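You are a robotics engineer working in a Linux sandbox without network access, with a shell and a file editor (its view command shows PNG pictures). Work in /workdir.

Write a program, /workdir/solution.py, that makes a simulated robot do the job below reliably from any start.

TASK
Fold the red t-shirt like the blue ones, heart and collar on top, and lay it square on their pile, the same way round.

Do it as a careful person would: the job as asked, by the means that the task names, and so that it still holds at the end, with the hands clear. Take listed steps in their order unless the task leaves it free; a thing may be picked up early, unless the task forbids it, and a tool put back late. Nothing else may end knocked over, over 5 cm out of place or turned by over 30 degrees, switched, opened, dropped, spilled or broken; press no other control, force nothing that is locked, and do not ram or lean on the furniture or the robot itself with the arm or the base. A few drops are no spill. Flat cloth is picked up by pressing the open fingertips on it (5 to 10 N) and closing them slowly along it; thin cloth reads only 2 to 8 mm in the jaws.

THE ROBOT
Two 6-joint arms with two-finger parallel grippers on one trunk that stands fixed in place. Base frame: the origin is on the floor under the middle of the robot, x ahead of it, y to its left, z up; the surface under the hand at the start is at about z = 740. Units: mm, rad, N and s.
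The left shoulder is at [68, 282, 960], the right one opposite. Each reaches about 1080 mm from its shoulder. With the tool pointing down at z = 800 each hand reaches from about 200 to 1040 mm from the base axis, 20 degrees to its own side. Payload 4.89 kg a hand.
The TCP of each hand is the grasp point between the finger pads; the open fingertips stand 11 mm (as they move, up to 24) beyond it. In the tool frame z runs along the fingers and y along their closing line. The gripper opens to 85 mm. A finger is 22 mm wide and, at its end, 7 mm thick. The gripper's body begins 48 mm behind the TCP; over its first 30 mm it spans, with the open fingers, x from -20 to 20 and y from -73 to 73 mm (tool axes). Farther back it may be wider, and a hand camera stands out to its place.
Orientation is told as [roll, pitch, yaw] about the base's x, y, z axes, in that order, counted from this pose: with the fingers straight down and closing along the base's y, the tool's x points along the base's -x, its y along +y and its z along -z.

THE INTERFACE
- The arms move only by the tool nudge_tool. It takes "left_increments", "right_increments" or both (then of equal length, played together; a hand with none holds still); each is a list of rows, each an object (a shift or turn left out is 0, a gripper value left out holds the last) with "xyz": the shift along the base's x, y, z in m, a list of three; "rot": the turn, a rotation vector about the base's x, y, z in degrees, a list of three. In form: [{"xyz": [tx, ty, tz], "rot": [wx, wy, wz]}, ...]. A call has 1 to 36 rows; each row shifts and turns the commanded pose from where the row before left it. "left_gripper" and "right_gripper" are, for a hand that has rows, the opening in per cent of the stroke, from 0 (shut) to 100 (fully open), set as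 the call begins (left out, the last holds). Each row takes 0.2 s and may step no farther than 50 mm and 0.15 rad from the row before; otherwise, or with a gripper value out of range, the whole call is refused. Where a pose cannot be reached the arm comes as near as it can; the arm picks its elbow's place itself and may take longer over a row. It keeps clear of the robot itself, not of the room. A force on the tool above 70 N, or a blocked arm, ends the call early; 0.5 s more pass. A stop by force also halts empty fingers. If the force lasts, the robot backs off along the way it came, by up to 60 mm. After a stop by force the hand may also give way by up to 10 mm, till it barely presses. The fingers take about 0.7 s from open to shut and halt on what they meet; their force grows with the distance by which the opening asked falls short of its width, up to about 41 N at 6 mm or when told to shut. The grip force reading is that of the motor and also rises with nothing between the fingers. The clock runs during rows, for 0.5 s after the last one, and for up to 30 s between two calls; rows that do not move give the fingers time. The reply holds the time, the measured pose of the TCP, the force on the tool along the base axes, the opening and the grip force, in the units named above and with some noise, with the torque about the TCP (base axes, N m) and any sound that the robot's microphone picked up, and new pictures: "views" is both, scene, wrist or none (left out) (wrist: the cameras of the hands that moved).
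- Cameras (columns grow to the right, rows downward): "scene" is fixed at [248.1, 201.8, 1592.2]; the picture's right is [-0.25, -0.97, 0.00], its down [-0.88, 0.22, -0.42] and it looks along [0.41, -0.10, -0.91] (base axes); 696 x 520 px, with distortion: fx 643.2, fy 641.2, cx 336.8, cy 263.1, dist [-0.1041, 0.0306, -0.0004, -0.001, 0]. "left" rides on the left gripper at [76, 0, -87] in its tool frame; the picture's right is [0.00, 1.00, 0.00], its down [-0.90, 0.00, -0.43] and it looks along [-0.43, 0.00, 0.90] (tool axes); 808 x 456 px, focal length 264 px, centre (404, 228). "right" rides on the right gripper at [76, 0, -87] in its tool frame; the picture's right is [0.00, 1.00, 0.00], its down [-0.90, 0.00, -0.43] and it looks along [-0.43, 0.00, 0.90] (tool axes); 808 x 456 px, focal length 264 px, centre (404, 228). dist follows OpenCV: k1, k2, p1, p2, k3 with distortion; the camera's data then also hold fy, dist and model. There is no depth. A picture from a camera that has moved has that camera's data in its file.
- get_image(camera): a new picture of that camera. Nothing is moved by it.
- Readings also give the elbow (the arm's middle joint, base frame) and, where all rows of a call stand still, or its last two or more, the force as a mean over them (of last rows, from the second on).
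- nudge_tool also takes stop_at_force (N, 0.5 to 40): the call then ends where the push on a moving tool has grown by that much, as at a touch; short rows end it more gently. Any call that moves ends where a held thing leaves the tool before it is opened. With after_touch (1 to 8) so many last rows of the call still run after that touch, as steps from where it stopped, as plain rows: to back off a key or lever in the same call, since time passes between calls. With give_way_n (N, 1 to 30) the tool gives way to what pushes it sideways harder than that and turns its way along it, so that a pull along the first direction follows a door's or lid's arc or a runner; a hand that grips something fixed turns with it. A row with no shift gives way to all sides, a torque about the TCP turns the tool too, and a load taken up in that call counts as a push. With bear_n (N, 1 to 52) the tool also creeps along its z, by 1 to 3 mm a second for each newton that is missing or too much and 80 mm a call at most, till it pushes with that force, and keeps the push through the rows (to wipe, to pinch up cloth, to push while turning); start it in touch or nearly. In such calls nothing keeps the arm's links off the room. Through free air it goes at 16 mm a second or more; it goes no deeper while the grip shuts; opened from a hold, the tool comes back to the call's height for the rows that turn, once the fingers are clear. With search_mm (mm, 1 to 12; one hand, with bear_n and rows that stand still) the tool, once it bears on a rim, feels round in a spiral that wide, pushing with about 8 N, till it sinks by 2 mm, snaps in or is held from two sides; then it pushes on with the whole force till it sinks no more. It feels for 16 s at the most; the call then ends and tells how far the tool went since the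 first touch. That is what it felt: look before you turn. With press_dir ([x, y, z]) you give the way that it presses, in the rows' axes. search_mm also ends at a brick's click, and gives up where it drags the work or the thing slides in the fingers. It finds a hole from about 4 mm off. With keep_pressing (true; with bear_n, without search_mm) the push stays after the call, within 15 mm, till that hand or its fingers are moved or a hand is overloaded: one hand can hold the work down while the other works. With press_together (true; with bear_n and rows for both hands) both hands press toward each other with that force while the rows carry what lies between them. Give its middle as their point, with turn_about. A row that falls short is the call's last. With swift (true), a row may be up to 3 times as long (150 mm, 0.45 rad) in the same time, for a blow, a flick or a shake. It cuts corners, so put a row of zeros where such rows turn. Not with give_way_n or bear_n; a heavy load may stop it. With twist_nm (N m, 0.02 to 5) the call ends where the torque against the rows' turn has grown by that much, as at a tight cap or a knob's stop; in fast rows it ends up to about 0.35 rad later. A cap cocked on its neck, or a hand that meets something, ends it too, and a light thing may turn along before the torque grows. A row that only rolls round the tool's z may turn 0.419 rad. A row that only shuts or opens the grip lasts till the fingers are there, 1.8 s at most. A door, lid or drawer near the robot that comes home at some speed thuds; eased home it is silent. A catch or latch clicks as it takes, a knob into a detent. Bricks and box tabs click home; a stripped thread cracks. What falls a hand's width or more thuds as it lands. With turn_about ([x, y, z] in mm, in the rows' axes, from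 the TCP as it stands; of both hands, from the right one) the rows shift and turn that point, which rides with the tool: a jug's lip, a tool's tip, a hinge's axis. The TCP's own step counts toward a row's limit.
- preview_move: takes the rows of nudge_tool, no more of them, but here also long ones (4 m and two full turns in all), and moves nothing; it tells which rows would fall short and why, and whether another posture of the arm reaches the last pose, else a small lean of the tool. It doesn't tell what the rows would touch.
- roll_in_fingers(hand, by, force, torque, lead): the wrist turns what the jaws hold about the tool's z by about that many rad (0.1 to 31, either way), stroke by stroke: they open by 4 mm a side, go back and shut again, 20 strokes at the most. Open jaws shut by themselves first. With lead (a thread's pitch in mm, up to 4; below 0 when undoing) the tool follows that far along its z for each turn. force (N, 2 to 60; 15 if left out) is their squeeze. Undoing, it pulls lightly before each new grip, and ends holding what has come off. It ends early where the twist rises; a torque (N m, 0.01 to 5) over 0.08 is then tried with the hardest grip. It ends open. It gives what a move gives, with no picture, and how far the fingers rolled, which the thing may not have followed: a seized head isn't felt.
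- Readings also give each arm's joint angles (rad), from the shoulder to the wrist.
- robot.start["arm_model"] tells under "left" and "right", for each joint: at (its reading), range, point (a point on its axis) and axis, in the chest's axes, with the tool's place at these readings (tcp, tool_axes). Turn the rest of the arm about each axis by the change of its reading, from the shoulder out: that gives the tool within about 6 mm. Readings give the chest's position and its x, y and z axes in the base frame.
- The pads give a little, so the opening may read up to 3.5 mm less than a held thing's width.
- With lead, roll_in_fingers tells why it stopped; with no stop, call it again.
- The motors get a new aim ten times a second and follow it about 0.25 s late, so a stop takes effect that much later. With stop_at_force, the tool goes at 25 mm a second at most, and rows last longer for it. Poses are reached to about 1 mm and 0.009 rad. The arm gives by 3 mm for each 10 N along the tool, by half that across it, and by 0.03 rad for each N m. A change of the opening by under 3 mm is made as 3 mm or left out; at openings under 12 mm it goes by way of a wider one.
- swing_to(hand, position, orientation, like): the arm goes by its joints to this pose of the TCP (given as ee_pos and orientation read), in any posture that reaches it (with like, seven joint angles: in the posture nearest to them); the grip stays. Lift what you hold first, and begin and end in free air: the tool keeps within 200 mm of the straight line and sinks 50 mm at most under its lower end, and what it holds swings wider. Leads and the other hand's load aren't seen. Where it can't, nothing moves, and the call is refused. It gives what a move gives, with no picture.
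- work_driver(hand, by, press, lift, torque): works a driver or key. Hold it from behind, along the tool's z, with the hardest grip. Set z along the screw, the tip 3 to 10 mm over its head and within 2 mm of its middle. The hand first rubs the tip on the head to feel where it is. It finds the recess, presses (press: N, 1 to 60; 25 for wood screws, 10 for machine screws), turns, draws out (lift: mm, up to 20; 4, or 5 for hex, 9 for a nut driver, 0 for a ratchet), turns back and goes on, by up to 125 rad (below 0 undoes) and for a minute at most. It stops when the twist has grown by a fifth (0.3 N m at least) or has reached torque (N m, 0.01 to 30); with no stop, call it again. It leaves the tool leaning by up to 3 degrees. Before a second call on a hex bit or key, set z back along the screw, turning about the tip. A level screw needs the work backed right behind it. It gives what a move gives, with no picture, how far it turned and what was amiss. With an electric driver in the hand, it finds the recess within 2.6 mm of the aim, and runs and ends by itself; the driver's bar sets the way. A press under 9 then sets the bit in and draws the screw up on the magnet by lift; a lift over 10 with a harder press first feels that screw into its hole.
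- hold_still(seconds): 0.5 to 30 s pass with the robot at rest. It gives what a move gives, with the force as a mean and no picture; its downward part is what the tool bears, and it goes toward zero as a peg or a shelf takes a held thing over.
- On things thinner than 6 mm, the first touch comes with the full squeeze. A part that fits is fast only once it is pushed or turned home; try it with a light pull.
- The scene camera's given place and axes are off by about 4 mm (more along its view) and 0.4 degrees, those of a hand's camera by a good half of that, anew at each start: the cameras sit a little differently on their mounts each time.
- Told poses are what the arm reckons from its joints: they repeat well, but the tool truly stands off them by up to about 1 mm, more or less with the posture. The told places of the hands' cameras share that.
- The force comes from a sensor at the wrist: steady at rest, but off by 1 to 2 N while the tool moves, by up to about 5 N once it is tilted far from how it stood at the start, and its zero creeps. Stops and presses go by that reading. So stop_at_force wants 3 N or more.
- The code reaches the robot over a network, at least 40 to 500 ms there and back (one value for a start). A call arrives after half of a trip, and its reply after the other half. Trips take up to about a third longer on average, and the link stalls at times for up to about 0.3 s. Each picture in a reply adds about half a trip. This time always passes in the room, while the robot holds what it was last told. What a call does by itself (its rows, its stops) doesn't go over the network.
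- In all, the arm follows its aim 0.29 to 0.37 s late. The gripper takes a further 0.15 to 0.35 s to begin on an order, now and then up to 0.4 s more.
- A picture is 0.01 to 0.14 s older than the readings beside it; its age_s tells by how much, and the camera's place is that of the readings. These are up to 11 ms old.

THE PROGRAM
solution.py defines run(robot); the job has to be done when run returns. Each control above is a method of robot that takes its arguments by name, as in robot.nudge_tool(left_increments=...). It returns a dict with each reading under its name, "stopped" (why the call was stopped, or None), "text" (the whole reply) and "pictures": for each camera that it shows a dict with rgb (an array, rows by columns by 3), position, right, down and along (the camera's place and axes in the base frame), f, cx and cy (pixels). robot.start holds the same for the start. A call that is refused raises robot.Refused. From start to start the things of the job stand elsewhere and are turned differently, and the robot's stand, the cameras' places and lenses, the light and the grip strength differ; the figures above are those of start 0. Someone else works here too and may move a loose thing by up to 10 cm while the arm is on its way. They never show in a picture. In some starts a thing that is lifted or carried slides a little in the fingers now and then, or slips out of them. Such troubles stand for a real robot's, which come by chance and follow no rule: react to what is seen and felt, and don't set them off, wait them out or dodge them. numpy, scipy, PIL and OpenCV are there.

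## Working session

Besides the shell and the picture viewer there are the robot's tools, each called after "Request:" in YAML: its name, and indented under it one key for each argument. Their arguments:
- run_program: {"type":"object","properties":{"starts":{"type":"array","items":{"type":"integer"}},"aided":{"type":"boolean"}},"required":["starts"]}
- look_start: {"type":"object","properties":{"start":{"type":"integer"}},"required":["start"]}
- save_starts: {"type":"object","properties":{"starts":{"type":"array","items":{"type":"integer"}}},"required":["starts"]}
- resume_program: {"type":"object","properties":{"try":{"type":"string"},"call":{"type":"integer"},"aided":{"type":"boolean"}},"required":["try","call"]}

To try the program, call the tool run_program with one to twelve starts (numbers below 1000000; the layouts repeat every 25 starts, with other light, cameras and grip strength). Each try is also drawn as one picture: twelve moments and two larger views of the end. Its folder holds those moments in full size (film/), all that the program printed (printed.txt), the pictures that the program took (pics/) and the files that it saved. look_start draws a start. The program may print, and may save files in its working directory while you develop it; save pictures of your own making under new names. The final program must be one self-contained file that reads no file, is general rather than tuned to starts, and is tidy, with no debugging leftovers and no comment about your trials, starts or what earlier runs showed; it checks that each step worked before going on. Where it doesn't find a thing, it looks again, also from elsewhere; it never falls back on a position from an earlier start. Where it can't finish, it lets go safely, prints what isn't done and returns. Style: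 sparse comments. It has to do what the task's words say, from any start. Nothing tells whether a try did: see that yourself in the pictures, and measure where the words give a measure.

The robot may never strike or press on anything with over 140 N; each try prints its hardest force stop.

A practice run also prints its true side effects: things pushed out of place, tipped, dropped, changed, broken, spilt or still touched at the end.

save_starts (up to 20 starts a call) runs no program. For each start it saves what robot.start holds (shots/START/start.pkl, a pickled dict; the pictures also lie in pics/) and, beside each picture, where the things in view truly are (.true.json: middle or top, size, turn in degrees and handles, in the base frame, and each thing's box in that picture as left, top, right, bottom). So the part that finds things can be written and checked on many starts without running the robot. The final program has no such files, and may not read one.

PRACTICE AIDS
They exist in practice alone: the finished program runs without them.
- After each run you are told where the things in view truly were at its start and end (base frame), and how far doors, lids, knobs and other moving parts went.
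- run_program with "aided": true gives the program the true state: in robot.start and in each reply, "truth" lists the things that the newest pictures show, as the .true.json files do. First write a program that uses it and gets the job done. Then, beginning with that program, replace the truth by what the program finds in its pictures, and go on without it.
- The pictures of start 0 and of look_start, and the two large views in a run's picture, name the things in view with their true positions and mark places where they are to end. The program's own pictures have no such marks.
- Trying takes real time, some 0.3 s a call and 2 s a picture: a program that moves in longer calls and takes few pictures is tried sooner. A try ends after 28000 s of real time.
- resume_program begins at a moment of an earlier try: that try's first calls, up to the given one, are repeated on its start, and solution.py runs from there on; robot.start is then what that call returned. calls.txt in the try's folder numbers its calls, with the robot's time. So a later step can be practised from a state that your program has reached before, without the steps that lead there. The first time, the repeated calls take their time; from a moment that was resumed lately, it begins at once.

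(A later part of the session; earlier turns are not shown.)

View /workdir/view/a.jpg

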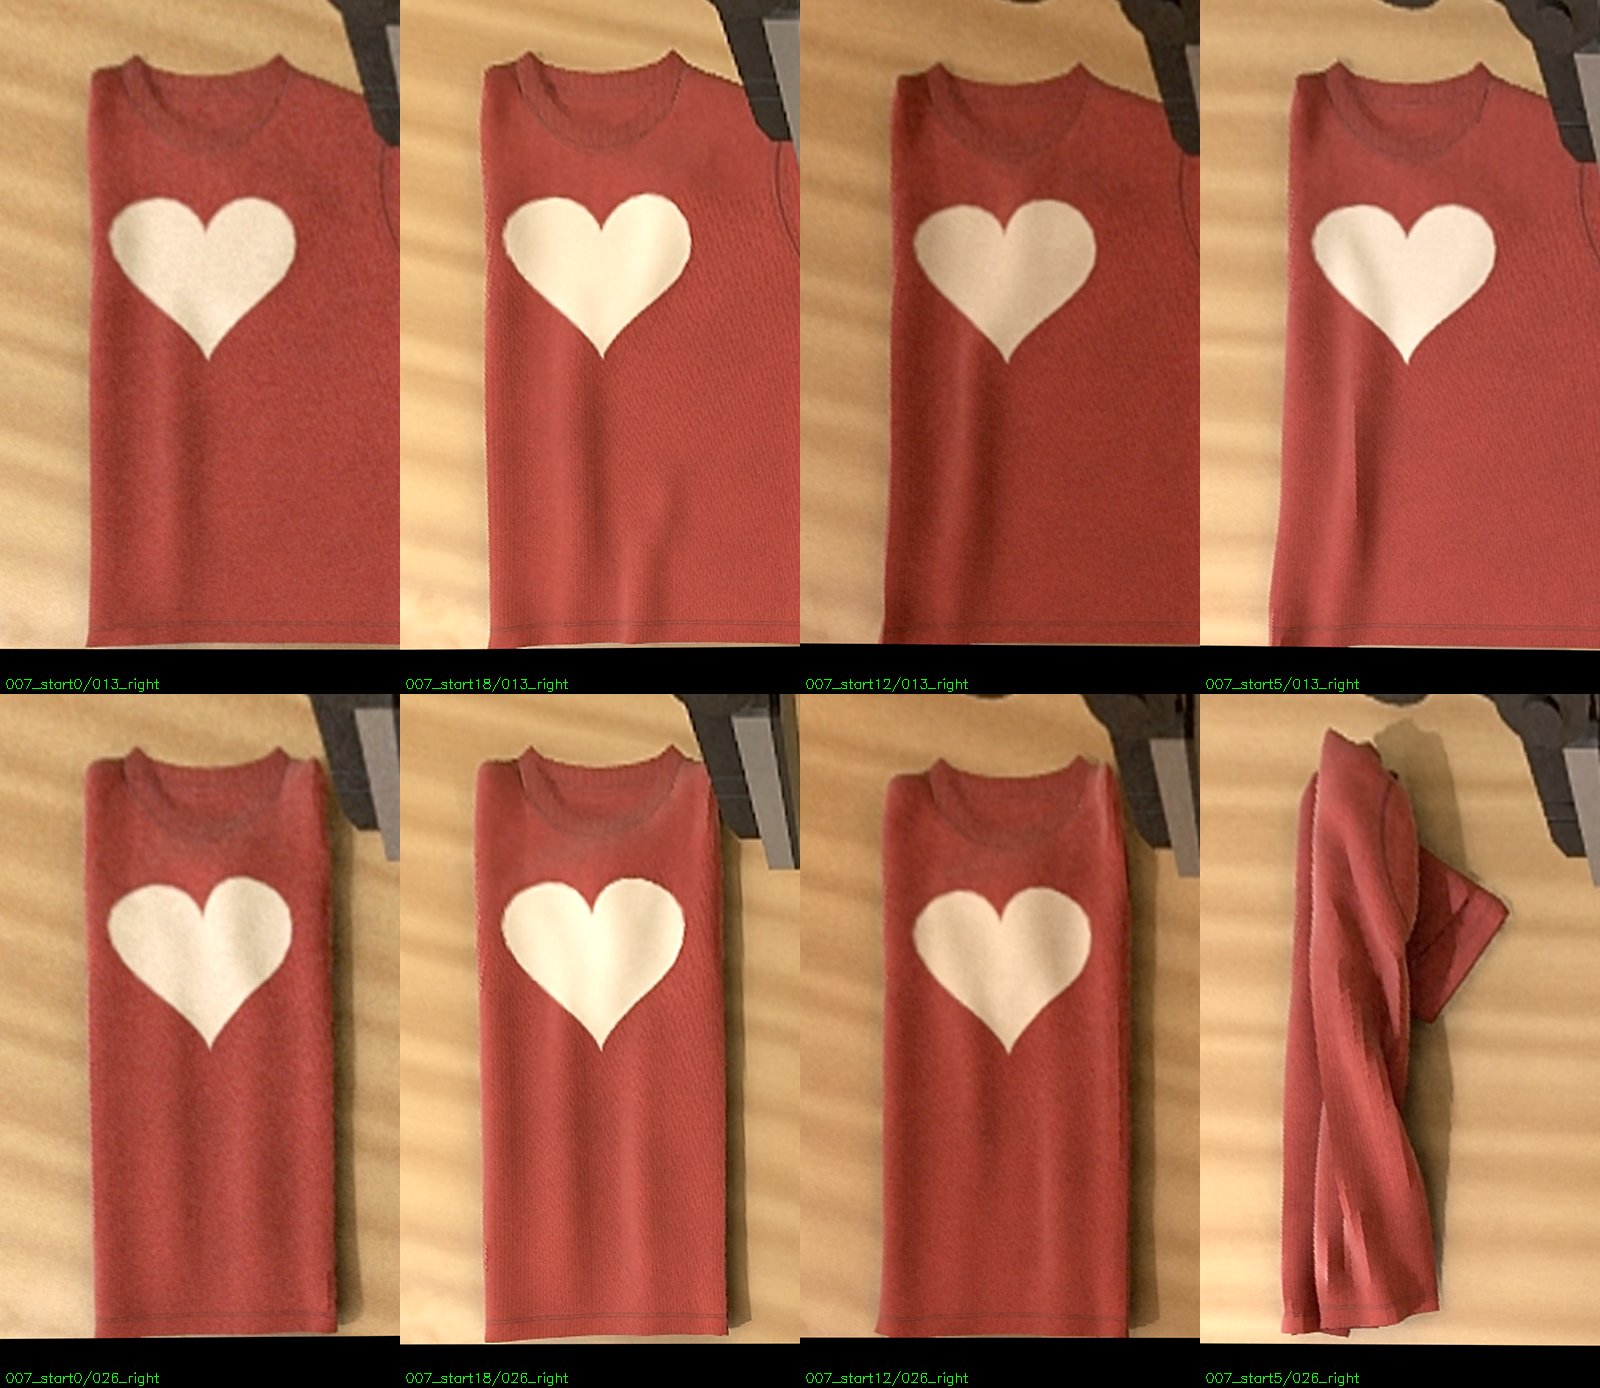

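View /workdir/view/b.jpg

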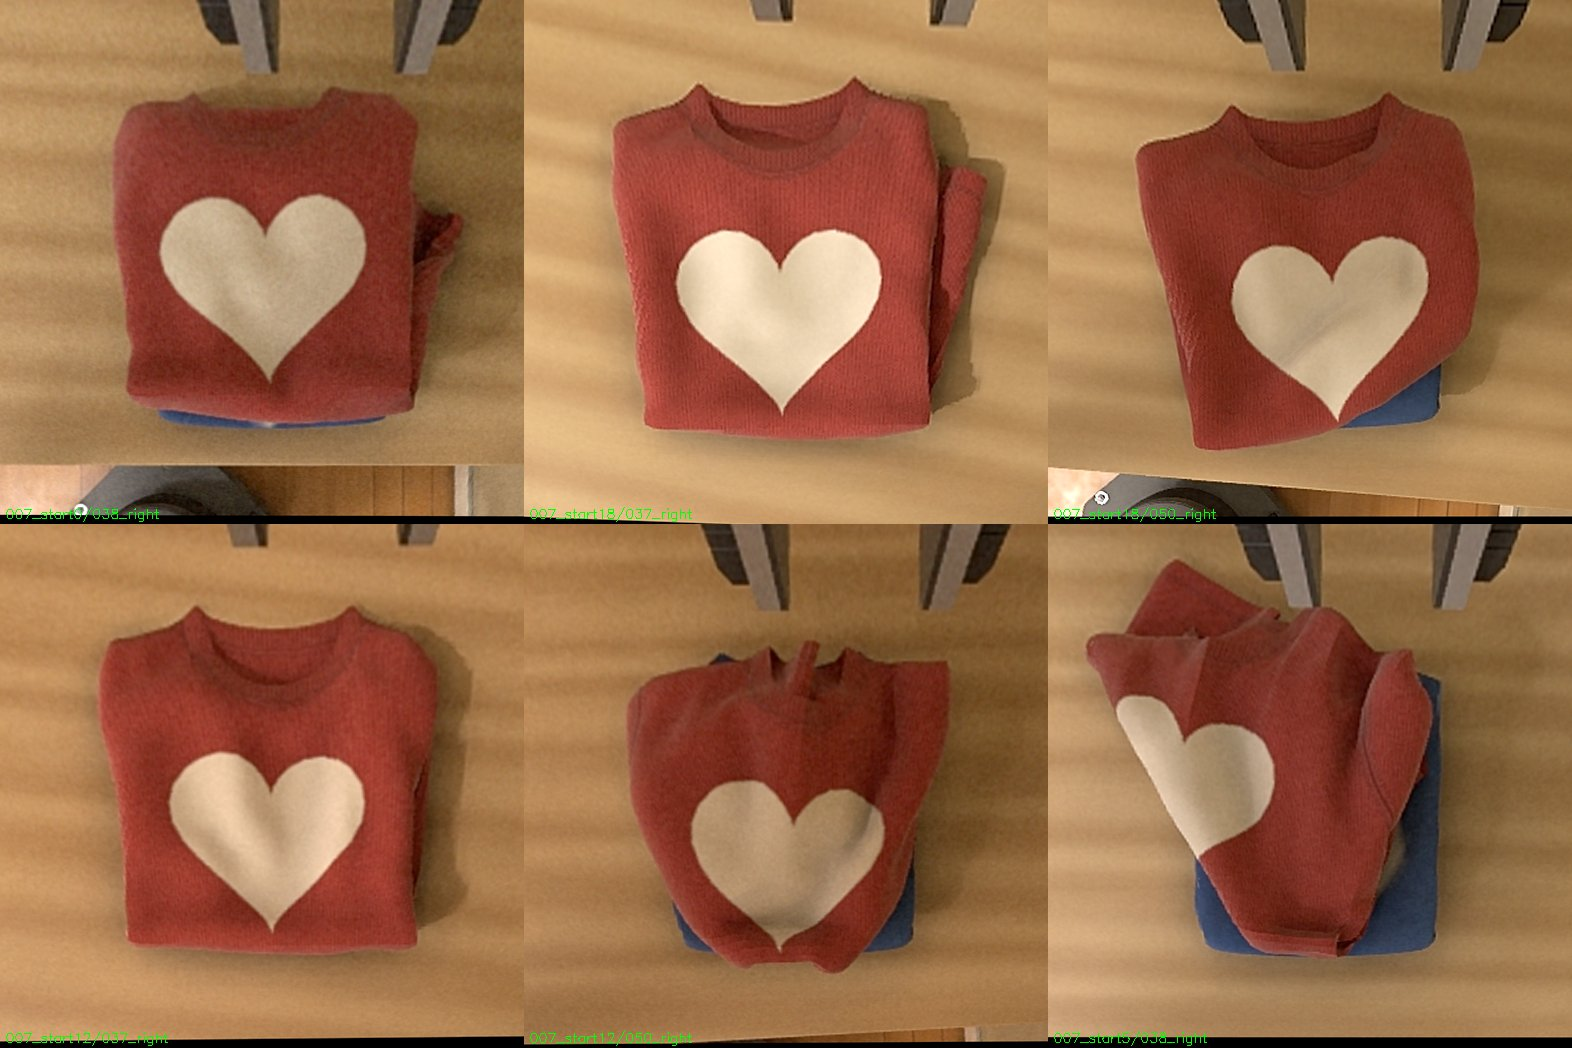

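```bash
cd /workdir; grep -A2 -E "p2 close|lift2|lay2" runs/007_start5/printed.txt | cut -c1-200;  grep -A2 -E "close|lift3" runs/007_start18/printed.txt | cut -c1-200; python3 - <<'E'
import cv2,numpy as np
L=[('18','031_left'),('18','031_right'),('18','032_scene'),('18','044_right'),('18','045_scene'),('18','046_scene'),('12','031_right'),('12','045_right'),('12','045_scene')]
ims=[]
for s,n in L:
    im=cv2.imread(f'runs/007_start{s}/pics/{n}.png')
    if 'scene' not in n: im=im[40:340,204:604]
    im=cv2.resize(im,(600,450),interpolation=cv2.INTER_CUBIC); im=np.clip(255*(im/255.*1.3)**.8,0,255).astype(np.uint8)
    cv2.putText(im,s+n,(5,15),0,.5,(0,255,0),1); ims.append(im)
cv2.imwrite('view/s.jpg',np.vstack([np.hstack(ims[i:i+3]) for i in range(0,9,3)]),[1,85])
E
```

```text
[p2 close] t=46.2 real=293 stop=None 
     l [856.5, 120.8, 766.9] o[0.007, 0.0, -0.011] F[-1.2, 0.4, 7.3] w3.6 f38.6 
     r [470.7, 123.8, 766.8] o[0.004, -0.007, -0.007] F[0.7, -0.8, 7.8] w4.0 f15.1
[lift2] t=48.9 real=316 stop=None 
     l [858.3, 231.2, 881.2] o[-0.005, 0.005, -0.002] F[-0.8, -0.1, -0.2] w3.6 f38.7 
     r [468.3, 223.4, 870.1] o[-0.007, 0.007, -0.007] F[0.3, -0.2, 0.0] w4.0 f14.9
[lay2] t=50.3 real=326 stop=None 
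     l [859.3, 239.2, 890.2] o[-0.002, -0.002, -0.008] F[-0.9, -0.4, -0.8] w3.6 f39.2 
     r [468.8, 228.0, 875.0] o[-0.006, 0.007, -0.007] F[1.0, -0.1, -0.2] w4.0 f14.3
[p1 close] t=16.2 real=101 stop=None 
     l [756.0, 222.6, 766.8] o[0.004, -0.002, 0.133] F[-0.7, 1.0, 7.9] w4.4 f9.9 
     r [373.8, 171.9, 766.5] o[0.002, 0.003, 0.129] F[-1.0, -2.2, 8.1] w4.8 f6.5
--
[p2 close] t=44.4 real=263 stop=None 
     l [782.6, 85.2, 767.2] o[-0.002, -0.007, 0.199] F[1.5, 0.8, 6.5] w6.4 f4.4 
     r [403.8, 11.2, 766.4] o[0.005, -0.001, 0.194] F[1.4, -0.2, 6.9] w6.0 f5.2
--
[p3 close] t=67.9 real=406 stop=None 
     l [563.7, 192.6, 768.7] o[0.007, -0.002, -1.381] F[1.2, -0.9, 6.8] w7.2 f22.4 
     r [591.8, 48.5, 768.3] o[-0.005, 0.002, 1.768] F[1.1, 1.4, 6.8] w6.4 f26.5
[lift3] t=70.9 real=456 stop=None 
     l [561.4, 195.5, 985.4] o[-0.007, 0.002, -1.372] F[0.3, 0.6, 0.1] w6.8 f21.6 
     r [591.0, 45.1, 984.6] o[0.0, -0.002, 1.768] F[0.0, 0.7, -1.1] w6.0 f25.3
--
[p4 close] t=100.5 real=634 stop=None 
     l [519.3, 329.6, 1043.9] o[-0.003, 0.005, 0.003] F[0.3, 0.7, 0.5] w25.2 f0.0 
     r [598.1, -58.0, 769.6] o[0.009, -0.003, 0.148] F[-0.5, 1.4, 7.4] w8.1 f22.2
```

View /workdir/view/s.jpg

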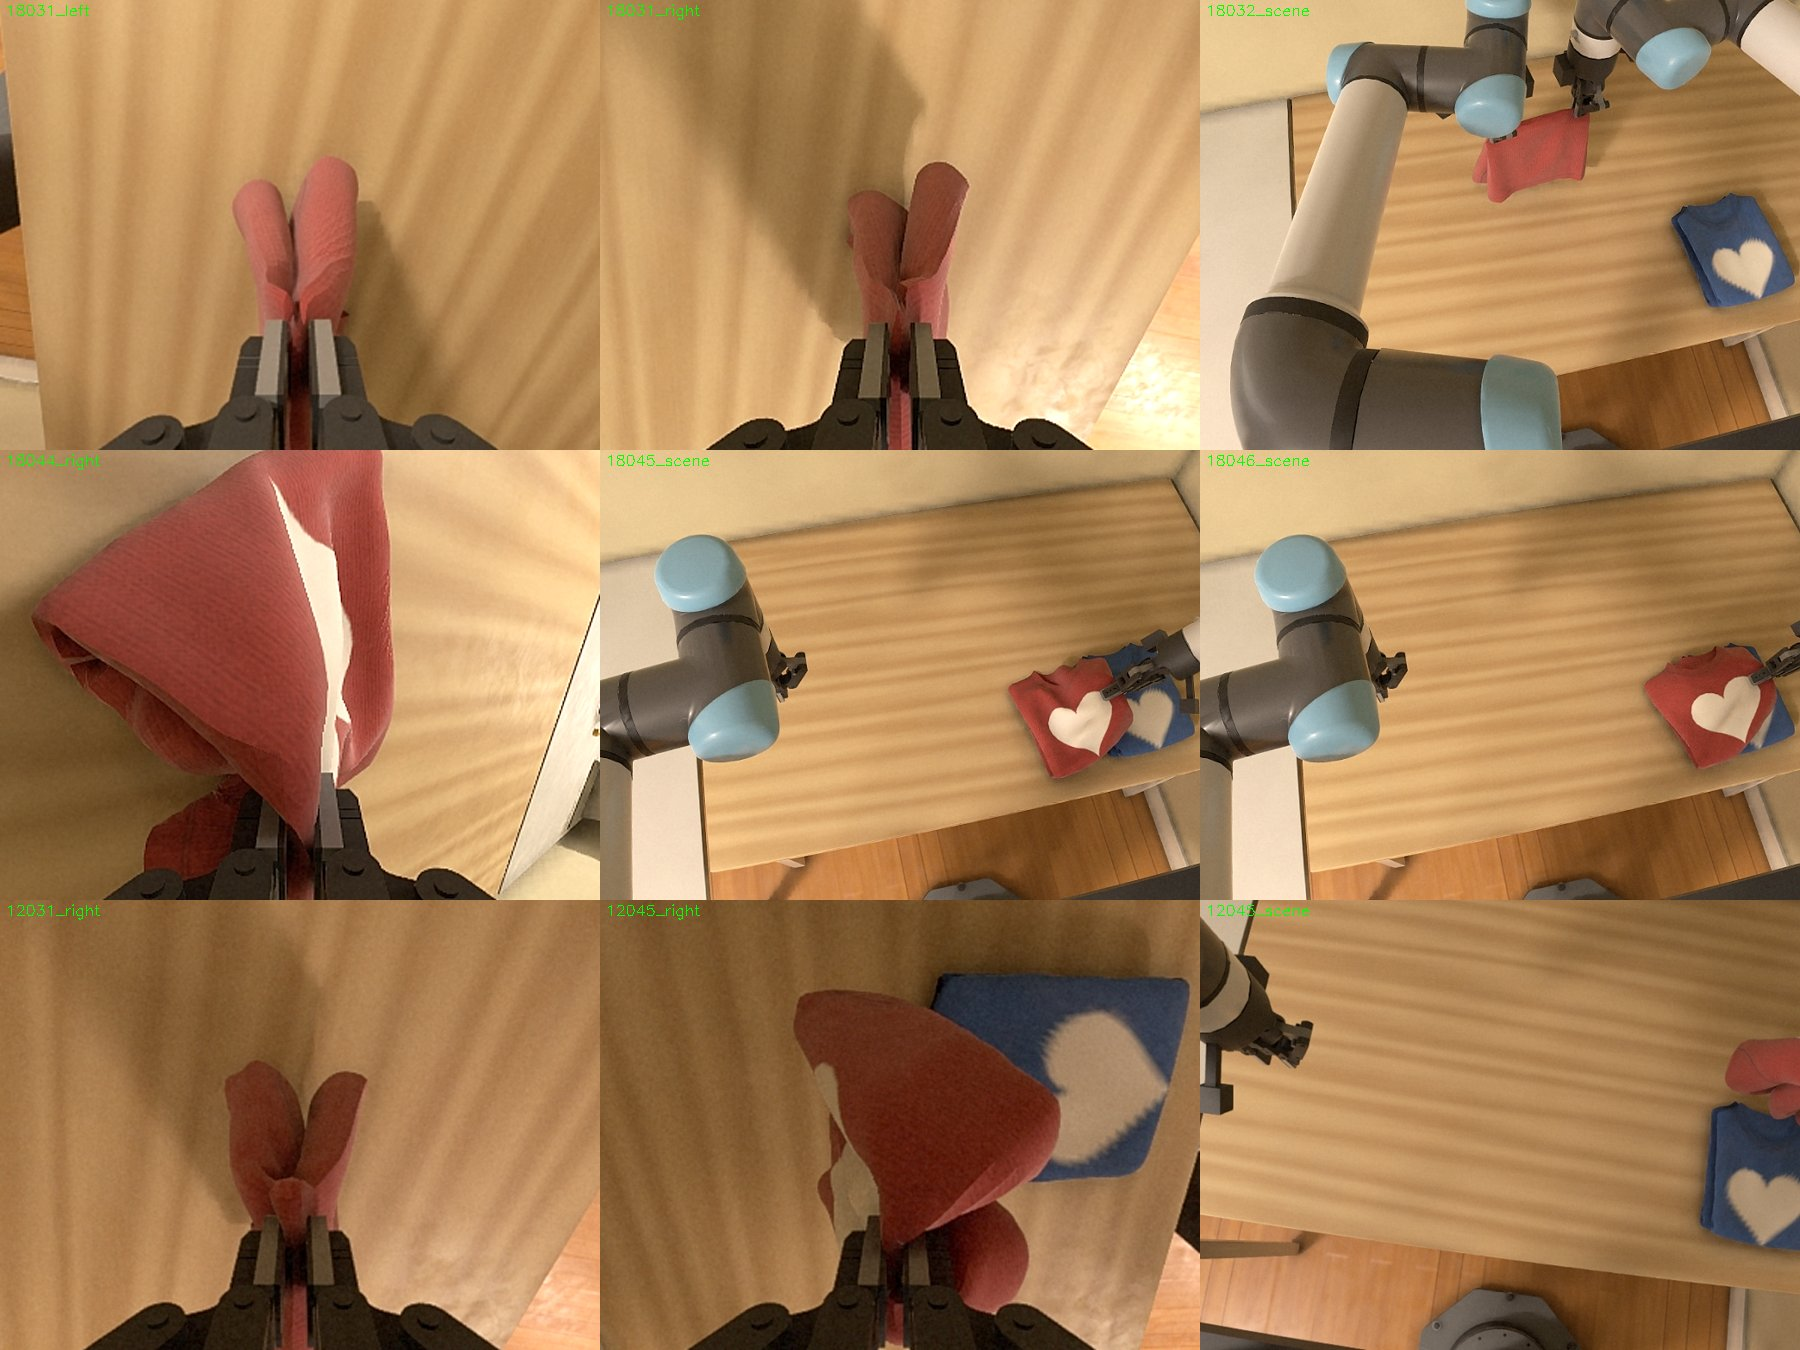

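```bash
cd /workdir; cat > dev/kin.py <<'E'
import numpy as np
from scipy.spatial.transform import Rotation as Rot
SIDE={'left':1,'right':-1}
def skeleton(h,p,R):
    s=SIDE[h]; B=np.array([60,420.*s,960]); t=-R.apply([0,0,1]); w=p-242*t
    d=w-B; phi=np.arctan2(d[1],d[0])+s*np.arcsin(min(1,134/np.hypot(d[0],d[1])))
    e=np.array([np.cos(phi),np.sin(phi),0]); n=np.array([-e[1],e[0],0]); a=np.cross(t,n); a/=np.linalg.norm(a)
    W=w-99.7*a; r,z=(W-B)@e,W[2]-960; L=np.hypot(r,z); Lc=min(L,816.9)
    q=np.arctan2(z,r)+np.arccos((425**2+Lc**2-392**2)/(2*425*Lc))
    E=B+425*(np.cos(q)*e+[0,0,np.sin(q)]); i=-s*n
    return L,np.array([B+138*i,E+138*i,E+7*i,W-127*i,W,w,p])
def segd(P,Q):
    k=np.linspace(0,1,13)[:,None,None]
    A=(P[:-1]+k*(P[1:]-P[:-1]));Bq=(Q[:-1]+k*(Q[1:]-Q[:-1]))
    D=np.linalg.norm(A[:,:,None,None]-Bq[None,None],axis=-1).min(axis=(0,2))
    i,j=np.unravel_index(D.argmin(),D.shape); return D.min(),i,j
def check(l,r):
    a,P=skeleton('left',*l); b,Q=skeleton('right',*r)
    return round(a),round(b),segd(P,Q),'minY',round(Q[:,1].min())
if __name__=='__main__':
    E=lambda *o:Rot.from_euler('xyz',o); A=np.array
    print(skeleton('left',A([588.3,316.1,1014.4]),E(0,0,0)))
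    print('fail5',check((A([858.3,231.2,881.2]),E(0,0,0)),(A([468.3,223.4,870.1]),E(0,0,0))))
    print('fail5b',check((A([859.3,239.2,890.2]),E(0,0,0)),(A([468.8,228,875]),E(0,0,0))))
    print('up5',check((A([862.8,289.6,859]),E(0,0,0)),(A([472.2,295.9,854.6]),E(0,0,0))))
    print('lay5',check((A([862.4,278.2,777.7]),E(0,0,0)),(A([471.9,285.5,777.1]),E(0,0,0))))
    print('lift5',check((A([858.3,86,932]),E(0,0,0)),(A([468,92,932]),E(0,0,0))))
    print('exp1',check((A([757,229,900]),E(0,0,0)),(A([372,177,900]),E(0,0,0))))
    print('p3',check((A([578,164,776]),E(0,0,0)),(A([596.6,25.4,776]),E(0,0,0))))
    print('pile0',check((A([391.2,-223.4,850.4]),E(0.37,-0.003,-1.574)),(A([393.6,-374.8,852.5]),E(-0.349,0.004,1.572))))
    print('wall18',check((A([519,329,1043]),E(0,0,0)),(A([497.7,-433.3,825.1]),E(0.698,0.002,0.092))))
    print('wall0',check((A([519,329,1043]),E(0,0,0)),(A([470.1,-436.3,953.7]),E(0.054,-0.415,1.285))))
    print(skeleton('right',A([393.6,-374.8,852.5]),E(-0.349,0.004,1.572))[1].round())
    print(skeleton('left',A([391.2,-223.4,850.4]),E(0.37,-0.003,-1.574))[1].round())
E
python3 dev/kin.py; python3 -c "import mujoco" ; python3 -c "import numba"; which gcc cc g++
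```

```text
(np.float64(515.5097328930954), array([[  67.90716675,  282.22671988,  960.        ],
       [ 118.2680281 ,  285.11706065, 1381.99576962],
       [ 110.76194951,  415.90184105, 1381.99576962],
       [ 481.48691156,  437.1787105 , 1256.4       ],
       [ 488.7637969 ,  310.38735851, 1256.4       ],
       [ 588.3       ,  316.1       , 1256.4       ],
       [ 588.3       ,  316.1       , 1014.4       ]]))
fail5 (728, 668, (np.float64(143.5721033786036), np.int64(0), np.int64(4)), 'minY', -327)
fail5b (729, 673, (np.float64(142.20070239658654), np.int64(0), np.int64(4)), 'minY', -327)
up5 (717, 728, (np.float64(129.32456385922697), np.int64(0), np.int64(3)), 'minY', -333)
lay5 (707, 709, (np.float64(160.98127074657037), np.int64(0), np.int64(3)), 'minY', -332)
lift5 (785, 582, (np.float64(139.0418467514434), np.int64(0), np.int64(4)), 'minY', -314)
exp1 (637, 589, (np.float64(176.81212460944985), np.int64(0), np.int64(4)), 'minY', -333)
p3 (466, 588, (np.float64(139.84248281548778), np.int64(4), np.int64(4)), 'minY', -299)
pile0 (584, 151, (np.float64(139.5456543473155), np.int64(4), np.int64(4)), 'minY', -458)
wall18 (477, 390, (np.float64(595.7175409280444), np.int64(0), np.int64(0)), 'minY', -638)
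wall0 (477, 373, (np.float64(558.6139901330531), np.int64(0), np.int64(0)), 'minY', -581)
[[ 110. -291.  960.]
 [  22. -257. 1374.]
 [ -25. -379. 1374.]
 [ 177. -458. 1048.]
 [ 223. -340. 1048.]
 [ 311. -374. 1080.]
 [ 394. -375.  852.]]
[[ -57.  347.  960.]
 [  83.  123. 1293.]
 [ 194.  192. 1293.]
 [ 360.  -72. 1056.]
 [ 252. -140. 1056.]
 [ 304. -222. 1076.]
 [ 391. -223.  850.]]Traceback (most recent call last):
  File "<string>", line 1, in <module>
    import numba
ModuleNotFoundError: No module named 'numba'
which: no gcc in (/usr/local/sbin:/usr/local/bin:/usr/sbin:/usr/bin:/sbin:/bin)
which: no cc in (/usr/local/sbin:/usr/local/bin:/usr/sbin:/usr/bin:/sbin:/bin)
which: no g++ in (/usr/local/sbin:/usr/local/bin:/usr/sbin:/usr/bin:/sbin:/bin)
```

```bash
cd /workdir && ls -la . dev runs && cat dev/lib.py && cat dev/e4.py
```

```text
.:
total 48
drwxr-xr-x  8 agent agent 4096 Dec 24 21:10 .
drwxr-xr-x 22 root  root  4096 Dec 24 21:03 ..
drwxr-xr-x  2 agent agent 4096 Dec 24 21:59 dev
-rwxr-xr-x  1 agent agent   44 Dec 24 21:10 mk.sh
drwxr-xr-x  2 agent agent 4096 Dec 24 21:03 pics
drwxr-xr-x 10 agent agent 4096 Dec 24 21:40 runs
drwxr-xr-x 27 agent agent 4096 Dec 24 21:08 shots
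-rw-r--r--  1 agent agent 8875 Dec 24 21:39 solution.py
drwxr-xr-x  3 agent agent 4096 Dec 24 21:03 start0
drwxr-xr-x  2 agent agent 4096 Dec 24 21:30 view

dev:
total 68
drwxr-xr-x 2 agent agent 4096 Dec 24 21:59 .
drwxr-xr-x 8 agent agent 4096 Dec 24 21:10 ..
-rw-r--r-- 1 agent agent  719 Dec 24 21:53 crop.py
-rw-r--r-- 1 agent agent 1123 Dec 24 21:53 e1.py
-rw-r--r-- 1 agent agent 1884 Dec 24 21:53 e2.py
-rw-r--r-- 1 agent agent  756 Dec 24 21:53 e3.py
-rw-r--r-- 1 agent agent 6148 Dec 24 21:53 e4.py
-rw-r--r-- 1 agent agent 1425 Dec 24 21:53 geo.py
-rw-r--r-- 1 agent agent 2277 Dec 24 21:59 kin.py
-rw-r--r-- 1 agent agent 2727 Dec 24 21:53 lib.py
-rw-r--r-- 1 agent agent  892 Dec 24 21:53 mont.py
-rw-r--r-- 1 agent agent  609 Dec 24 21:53 ogrid.py
-rw-r--r-- 1 agent agent  479 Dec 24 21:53 orth.py
-rw-r--r-- 1 agent agent  902 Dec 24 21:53 sheet.py
-rw-r--r-- 1 agent agent  944 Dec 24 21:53 t1.py
-rw-r--r-- 1 agent agent  788 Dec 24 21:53 t2.py

runs:
total 40
drwxr-xr-x 10 agent agent 4096 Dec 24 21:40 .
drwxr-xr-x  8 agent agent 4096 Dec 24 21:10 ..
drwxr-xr-x  3 agent agent 4096 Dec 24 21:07 002_start1
drwxr-xr-x  4 agent agent 4096 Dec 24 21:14 004_start18
drwxr-xr-x  4 agent agent 4096 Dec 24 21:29 005_start18
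drwxr-xr-x  4 agent agent 4096 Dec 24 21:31 006_start18
drwxr-xr-x  4 agent agent 4096 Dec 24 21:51 007_start0
drwxr-xr-x  4 agent agent 4096 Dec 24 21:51 007_start12
drwxr-xr-x  4 agent agent 4096 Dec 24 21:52 007_start18
drwxr-xr-x  4 agent agent 4096 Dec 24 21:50 007_start5
import numpy as np, cv2, time, json
from scipy.spatial.transform import Rotation as Rot
H=('left','right')
def rot(yaw=0,roll=0,pitch=0):
    return Rot.from_euler('xyz',[roll,pitch,yaw])
class Bot:
    def __init__(s,robot):
        s.r=robot; s.last=dict(robot.start); s.t0=time.time(); s.truth=robot.start.get('truth')
    def pos(s,h): return np.array(s.last[h+'_ee_pos'],float)
    def ori(s,h): return Rot.from_euler('xyz',s.last[h+'_orientation'])
    def call(s,tag='',**k):
        r=s.r.nudge_tool(**k); s.last.update(r)
        if r.get('truth'): s.truth=r['truth']
        s.log(tag,r); return r
    def log(s,tag,r):
        print(f"[{tag}] t={r['t']} real={time.time()-s.t0:.0f} stop={r['stopped']}",*[f"\n     {h[0]} {s.last[h+'_ee_pos']} o{s.last[h+'_orientation']} F{s.last[h+'_contact_force']} w{s.last[h+'_grip_width']} f{s.last[h+'_finger_force']}" for h in H])
    def path(s,way,step=40,turn=.13,n=None,grip=None,tag='',rest=0,**k):
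        """way: hand -> list of (pos, Rot)"""
        hs=list(way); cur={h:(s.pos(h),s.ori(h)) for h in hs}; rows={h:[] for h in hs}
        for i in range(len(way[hs[0]])):
            d={h:(np.asarray(way[h][i][0],float)-cur[h][0],(way[h][i][1]*cur[h][1].inv()).as_rotvec()) for h in hs}
            m=n or max(1,int(np.ceil(max(max(np.linalg.norm(a)/step,np.linalg.norm(b)/turn) for a,b in d.values()))))
            for h in hs:
                rows[h]+=[{'xyz':(d[h][0]/m/1000).tolist(),'rot':np.degrees(d[h][1]/m).tolist()}]*m
                cur[h]=(np.asarray(way[h][i][0],float),way[h][i][1])
        for h in hs: rows[h]+=[{'xyz':[0,0,0]}]*rest
        N=len(rows[hs[0]]); views=k.pop('views',None)
        for a in range(0,N,36):
            kw={h+'_increments':rows[h][a:a+36] for h in hs}
            if grip is not None and a==0: kw.update({h+'_gripper':grip for h in hs})
            if views and a+36>=N: kw['views']=views
            r=s.call(tag,**kw,**k)
            if r['stopped']: break
        return r
    def go(s,goal,**k): return s.path({h:[g] for h,g in goal.items()},**k)
    def still(s,hs,n=2,grip=None,tag='',**k):
        kw={h+'_increments':[{'xyz':[0,0,0]}]*n for h in hs}
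        if grip is not None: kw.update({h+'_gripper':grip for h in hs})
        return s.call(tag,**kw,**k)
def shirt_frame(truth):
    things=truth['things'] if isinstance(truth,dict) else truth
    t=[t for t in things if t['name'].startswith('red')][0]
    oc=np.array(t['own_corners']);hem=(oc[0]+oc[1])/2;n=np.array(t['neck']);ang=np.arctan2(*(n-hem)[1::-1])
    return hem[:2]+225*np.array([np.cos(ang),np.sin(ang)]),ang
def framer(c,ang):
    def W(u,v,z): return np.array([c[0]+u*np.cos(ang)-v*np.sin(ang),c[1]+u*np.sin(ang)+v*np.cos(ang),z])
    return W
TZ=740.
class Fr:
    def __init__(s,c,a): s.c=np.array(c[:2],float); s.a=a
    def xy(s,u,v): return s.c+[u*np.cos(s.a)-v*np.sin(s.a),u*np.sin(s.a)+v*np.cos(s.a)]
    def uv(s,p):
        d=np.array(p[:2])-s.c; return np.array([d[0]*np.cos(s.a)+d[1]*np.sin(s.a),-d[0]*np.sin(s.a)+d[1]*np.cos(s.a)])
    def pose(s,u,v,h,yaw=0,lu=0,lv=0):
        R=Rot.from_euler('z',s.a)*Rot.from_rotvec([-lv,lu,0])*Rot.from_euler('z',yaw)
        return np.r_[s.xy(u,v),TZ+h]+R.apply([0,0,24]),R
BASE={'left':np.array([60,420.]),'right':np.array([60,-420.])}
def red(b): return [t for t in b.truth if t['name'].startswith('red')][0]
def pinch(b,hs,tag):
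    b.still(hs,6,bear_n=7,tag=tag+' bear')
    return b.still(hs,3,grip=0,bear_n=7,tag=tag+' close',views='wrist')
def target(F):
    best=None
    for s in range(0,260,10):
        for d in range(0,26,2):
            a=F.a+np.radians(d); G=Fr([0,0],a); G.c=F.xy(-208,86+s)-G.xy(-208,86)
            if np.linalg.norm(G.xy(178,-115)-BASE['left'])>865: continue
            cost=s+d*6+max(0,np.linalg.norm(G.xy(-208,86)-BASE['right'])-760)*3+max(0,12-np.degrees(a))*12
            if best is None or cost<best[0]: best=(cost,G,s,d)
    print('target',best[2:],best[1].c); return best[1]
def look(b,F,u=-40):
    b.go({'left':F.pose(u,230,300),'right':F.pose(u,-200,300)},tag='look',views='both',step=48); print(red(b))
def run(robot):
    b=Bot(robot)
    c,ang=shirt_frame(b.truth); F=Fr(c,ang)
    key=min({0:(652,110),18:(597,115),12:(641,95),5:(678,67)}.items(),key=lambda k:np.linalg.norm(np.array(k[1])-red(b)['centre'][:2]))[0]
    pile={0:((472,-299),0),18:((490,-332),5),12:((507,-355),-3),5:((574,-333),-1)}[key]; P=Fr(pile[0],np.radians(pile[1]))
    tilt=np.radians({0:35,18:35,12:0,5:0}[key]); print('variant',key)
    U={'left':178,'right':-208}; UT={'left':180,'right':-210}; G=target(F)
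    def both(Fm,v,h,UU=UT,**k): return {x:Fm.pose(UU[x],v,h,**k) for x in H}
    def seq(*ps): return {x:[p[x] for p in ps] for x in ps[0]}
    b.go({'left':F.pose(178,86,120)},grip=42,tag='far',step=48)
    b.path({'right':[F.pose(-208,86,120)]},grip=42,tag='near',step=48)
    b.go(both(F,86,5,U),tag='down')
    pinch(b,H,'p1')
    vt=min(70,F.uv(G.xy(0,-115))[1]); vt=max(vt,-90)
    b.path(seq(both(F,70,35),both(F,vt,172),both(G,-115,172)),step=25,tag='lift1',views='wrist')
    r=b.path(seq(both(G,10,70),both(G,55,32,lv=tilt*.6),both(G,78,13,lv=tilt)),step=18,tag='lay1',views='wrist')
    b.still(H,1,grip=22,tag='open')
    b.path(seq(both(G,78+8+30*np.sin(tilt),45,lv=tilt),both(G,90,120)),step=30,tag='up')
    look(b,G)
    t=red(b); oc=np.array(t['own_corners']); n=np.array(t['neck'])
    d=n[:2]-oc[1,:2]; a=np.arctan2(d[1],d[0])-np.arctan2(166,434); F=Fr([0,0],a); F.c=n[:2]-F.xy(209,0); print('F2',F.c,F.a,G.c,G.a)
    b.go({'left':F.pose(178,-90,120)},grip=42,tag='far',step=48)
    b.path({'right':[F.pose(-208,-90,120)]},grip=42,tag='near',step=48)
    b.go(both(F,-90,5,U),tag='down')
    pinch(b,H,'p2')
    b.path(seq(both(F,-65,32),both(F,50,150),both(F,78,163)),step=22,tag='lift2',views='wrist',rest=1)
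    r=b.path(seq(both(F,45,145),both(F,-35,72),both(F,-72,34,lv=-tilt*.6),both(F,-95,13,lv=-tilt)),step=18,tag='lay2',views='wrist')
    b.still(H,1,grip=22,tag='open')
    b.path(seq(both(F,-95-8-30*np.sin(tilt),45,lv=-tilt),both(F,-100,120)),step=30,tag='up')
    look(b,F)
    t=red(b); n=np.array(t['neck']); F.c=n[:2]-F.xy(209,0)+F.c
    Y={'left':-np.pi/2,'right':np.pi/2}
    if key==5:
        hs=['right']; V={'right':0}; Y={'right':np.pi/2}
    else:
        hs=H; V={'left':74,'right':-74}
    def cr(Fm,u,h,k=1,**kw): return {x:Fm.pose(u,V[x]*k,h,yaw=Y[x],**kw) for x in hs}
    b.path(seq(cr(F,-15,120,1.6),cr(F,-15,50),cr(F,-15,9)),grip=50,tag='over',step=45)
    pinch(b,hs,'p3')
    if key in (0,5): Q=P; z0=42
    else: Q=Fr([590,20],(P.a+F.a)/2); z0=0
    b.path(seq(cr(F,-15,40,1.03),cr(F,-15,225+z0,1.03)),step=25,tag='lift3',views='both')
    b.path(seq(cr(Q,125,225+z0,1.03)),step=25,tag='carry3',views='both',rest=3)
    b.path(seq(cr(Q,95,z0+200,1.03),cr(Q,-20,z0+90,1.03),cr(Q,-72,z0+45,1.03,lu=-tilt*.6),cr(Q,-100,z0+20,1.03,lu=-tilt)),step=18,tag='lay3',views='wrist')
    b.still(hs,1,grip=30,tag='open')
    b.path(seq(cr(Q,-108-30*np.sin(tilt),z0+55,1.03,lu=-tilt),cr(Q,-110,z0+130,1.6)),step=30,tag='up')
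    def inspect(Q):
        b.go({'left':Fr([520,330],0).pose(0,0,280),'right':Q.pose(0,-40,280)},tag='look',views='both',step=48); print(red(b))
        b.go({'right':Q.pose(0,-170,170,yaw=np.pi/2,lv=-.5)},tag='side',views='both',step=48)
    inspect(Q)
    if key in (0,5): return
    cs=np.array([Q.uv(p) for p in red(b)['corners']]); print(cs)
    hs=['right']
    if key==12:
        ue=cs[:,0].min(); vc=(cs[:,1].min()+cs[:,1].max())/2; V={'right':vc}; Y={'right':np.pi/2}
        b.path(seq(cr(Q,ue+12,120),cr(Q,ue+12,22)),grip=60,tag='over',step=45)
        b.still(hs,4,bear_n=7,tag='bear'); pinch(b,hs,'p4')
        b.path(seq(cr(Q,ue+40,45),cr(Q,ue+180,200),cr(Q,ue+200,270)),step=25,tag='lift4',views='both')
        V={'right':0}; Q=P; z0=42
        b.path(seq(cr(Q,125,225+z0)),step=25,tag='carry4',views='both',rest=3)
        b.path(seq(cr(Q,95,z0+200),cr(Q,-20,z0+90),cr(Q,-72,z0+45),cr(Q,-100,z0+20)),step=18,tag='lay4',views='wrist')
        b.still(hs,1,grip=35,tag='open')
        b.path(seq(cr(Q,-108,z0+55),cr(Q,-110,z0+130)),step=30,tag='up')
    else:
        ve=cs[:,1].min(); uc=(cs[:,0].min()+cs[:,0].max())/2
        def one(Fm,u,v,h,**k): return {'right':Fm.pose(u,v,h,**k)}
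        b.path(seq(one(Q,uc,ve+16,120),one(Q,uc,ve+16,22)),grip=60,tag='over',step=45)
        b.still(hs,4,bear_n=7,tag='bear'); pinch(b,hs,'p4')
        b.path(seq(one(Q,uc,ve,50,lv=-.3),one(Q,uc,ve-30,100,lv=-.7)),step=18,tag='lift4',views='both')
        b.path(seq(one(P,0,100,105,lv=-.7)),step=18,tag='tow',views='both')
        b.path(seq(one(P,0,0,105,lv=-.7)),step=18,tag='tow',views='both')
        b.path(seq(one(P,0,-50,90,lv=-.7),one(P,0,-75,58,lv=-.7)),step=15,tag='tow',views='both')
        b.still(hs,1,grip=35,tag='open')
        b.path(seq(one(P,0,-115,90,lv=-.7),one(P,0,-115,180)),step=25,tag='up')
    inspect(P)
```

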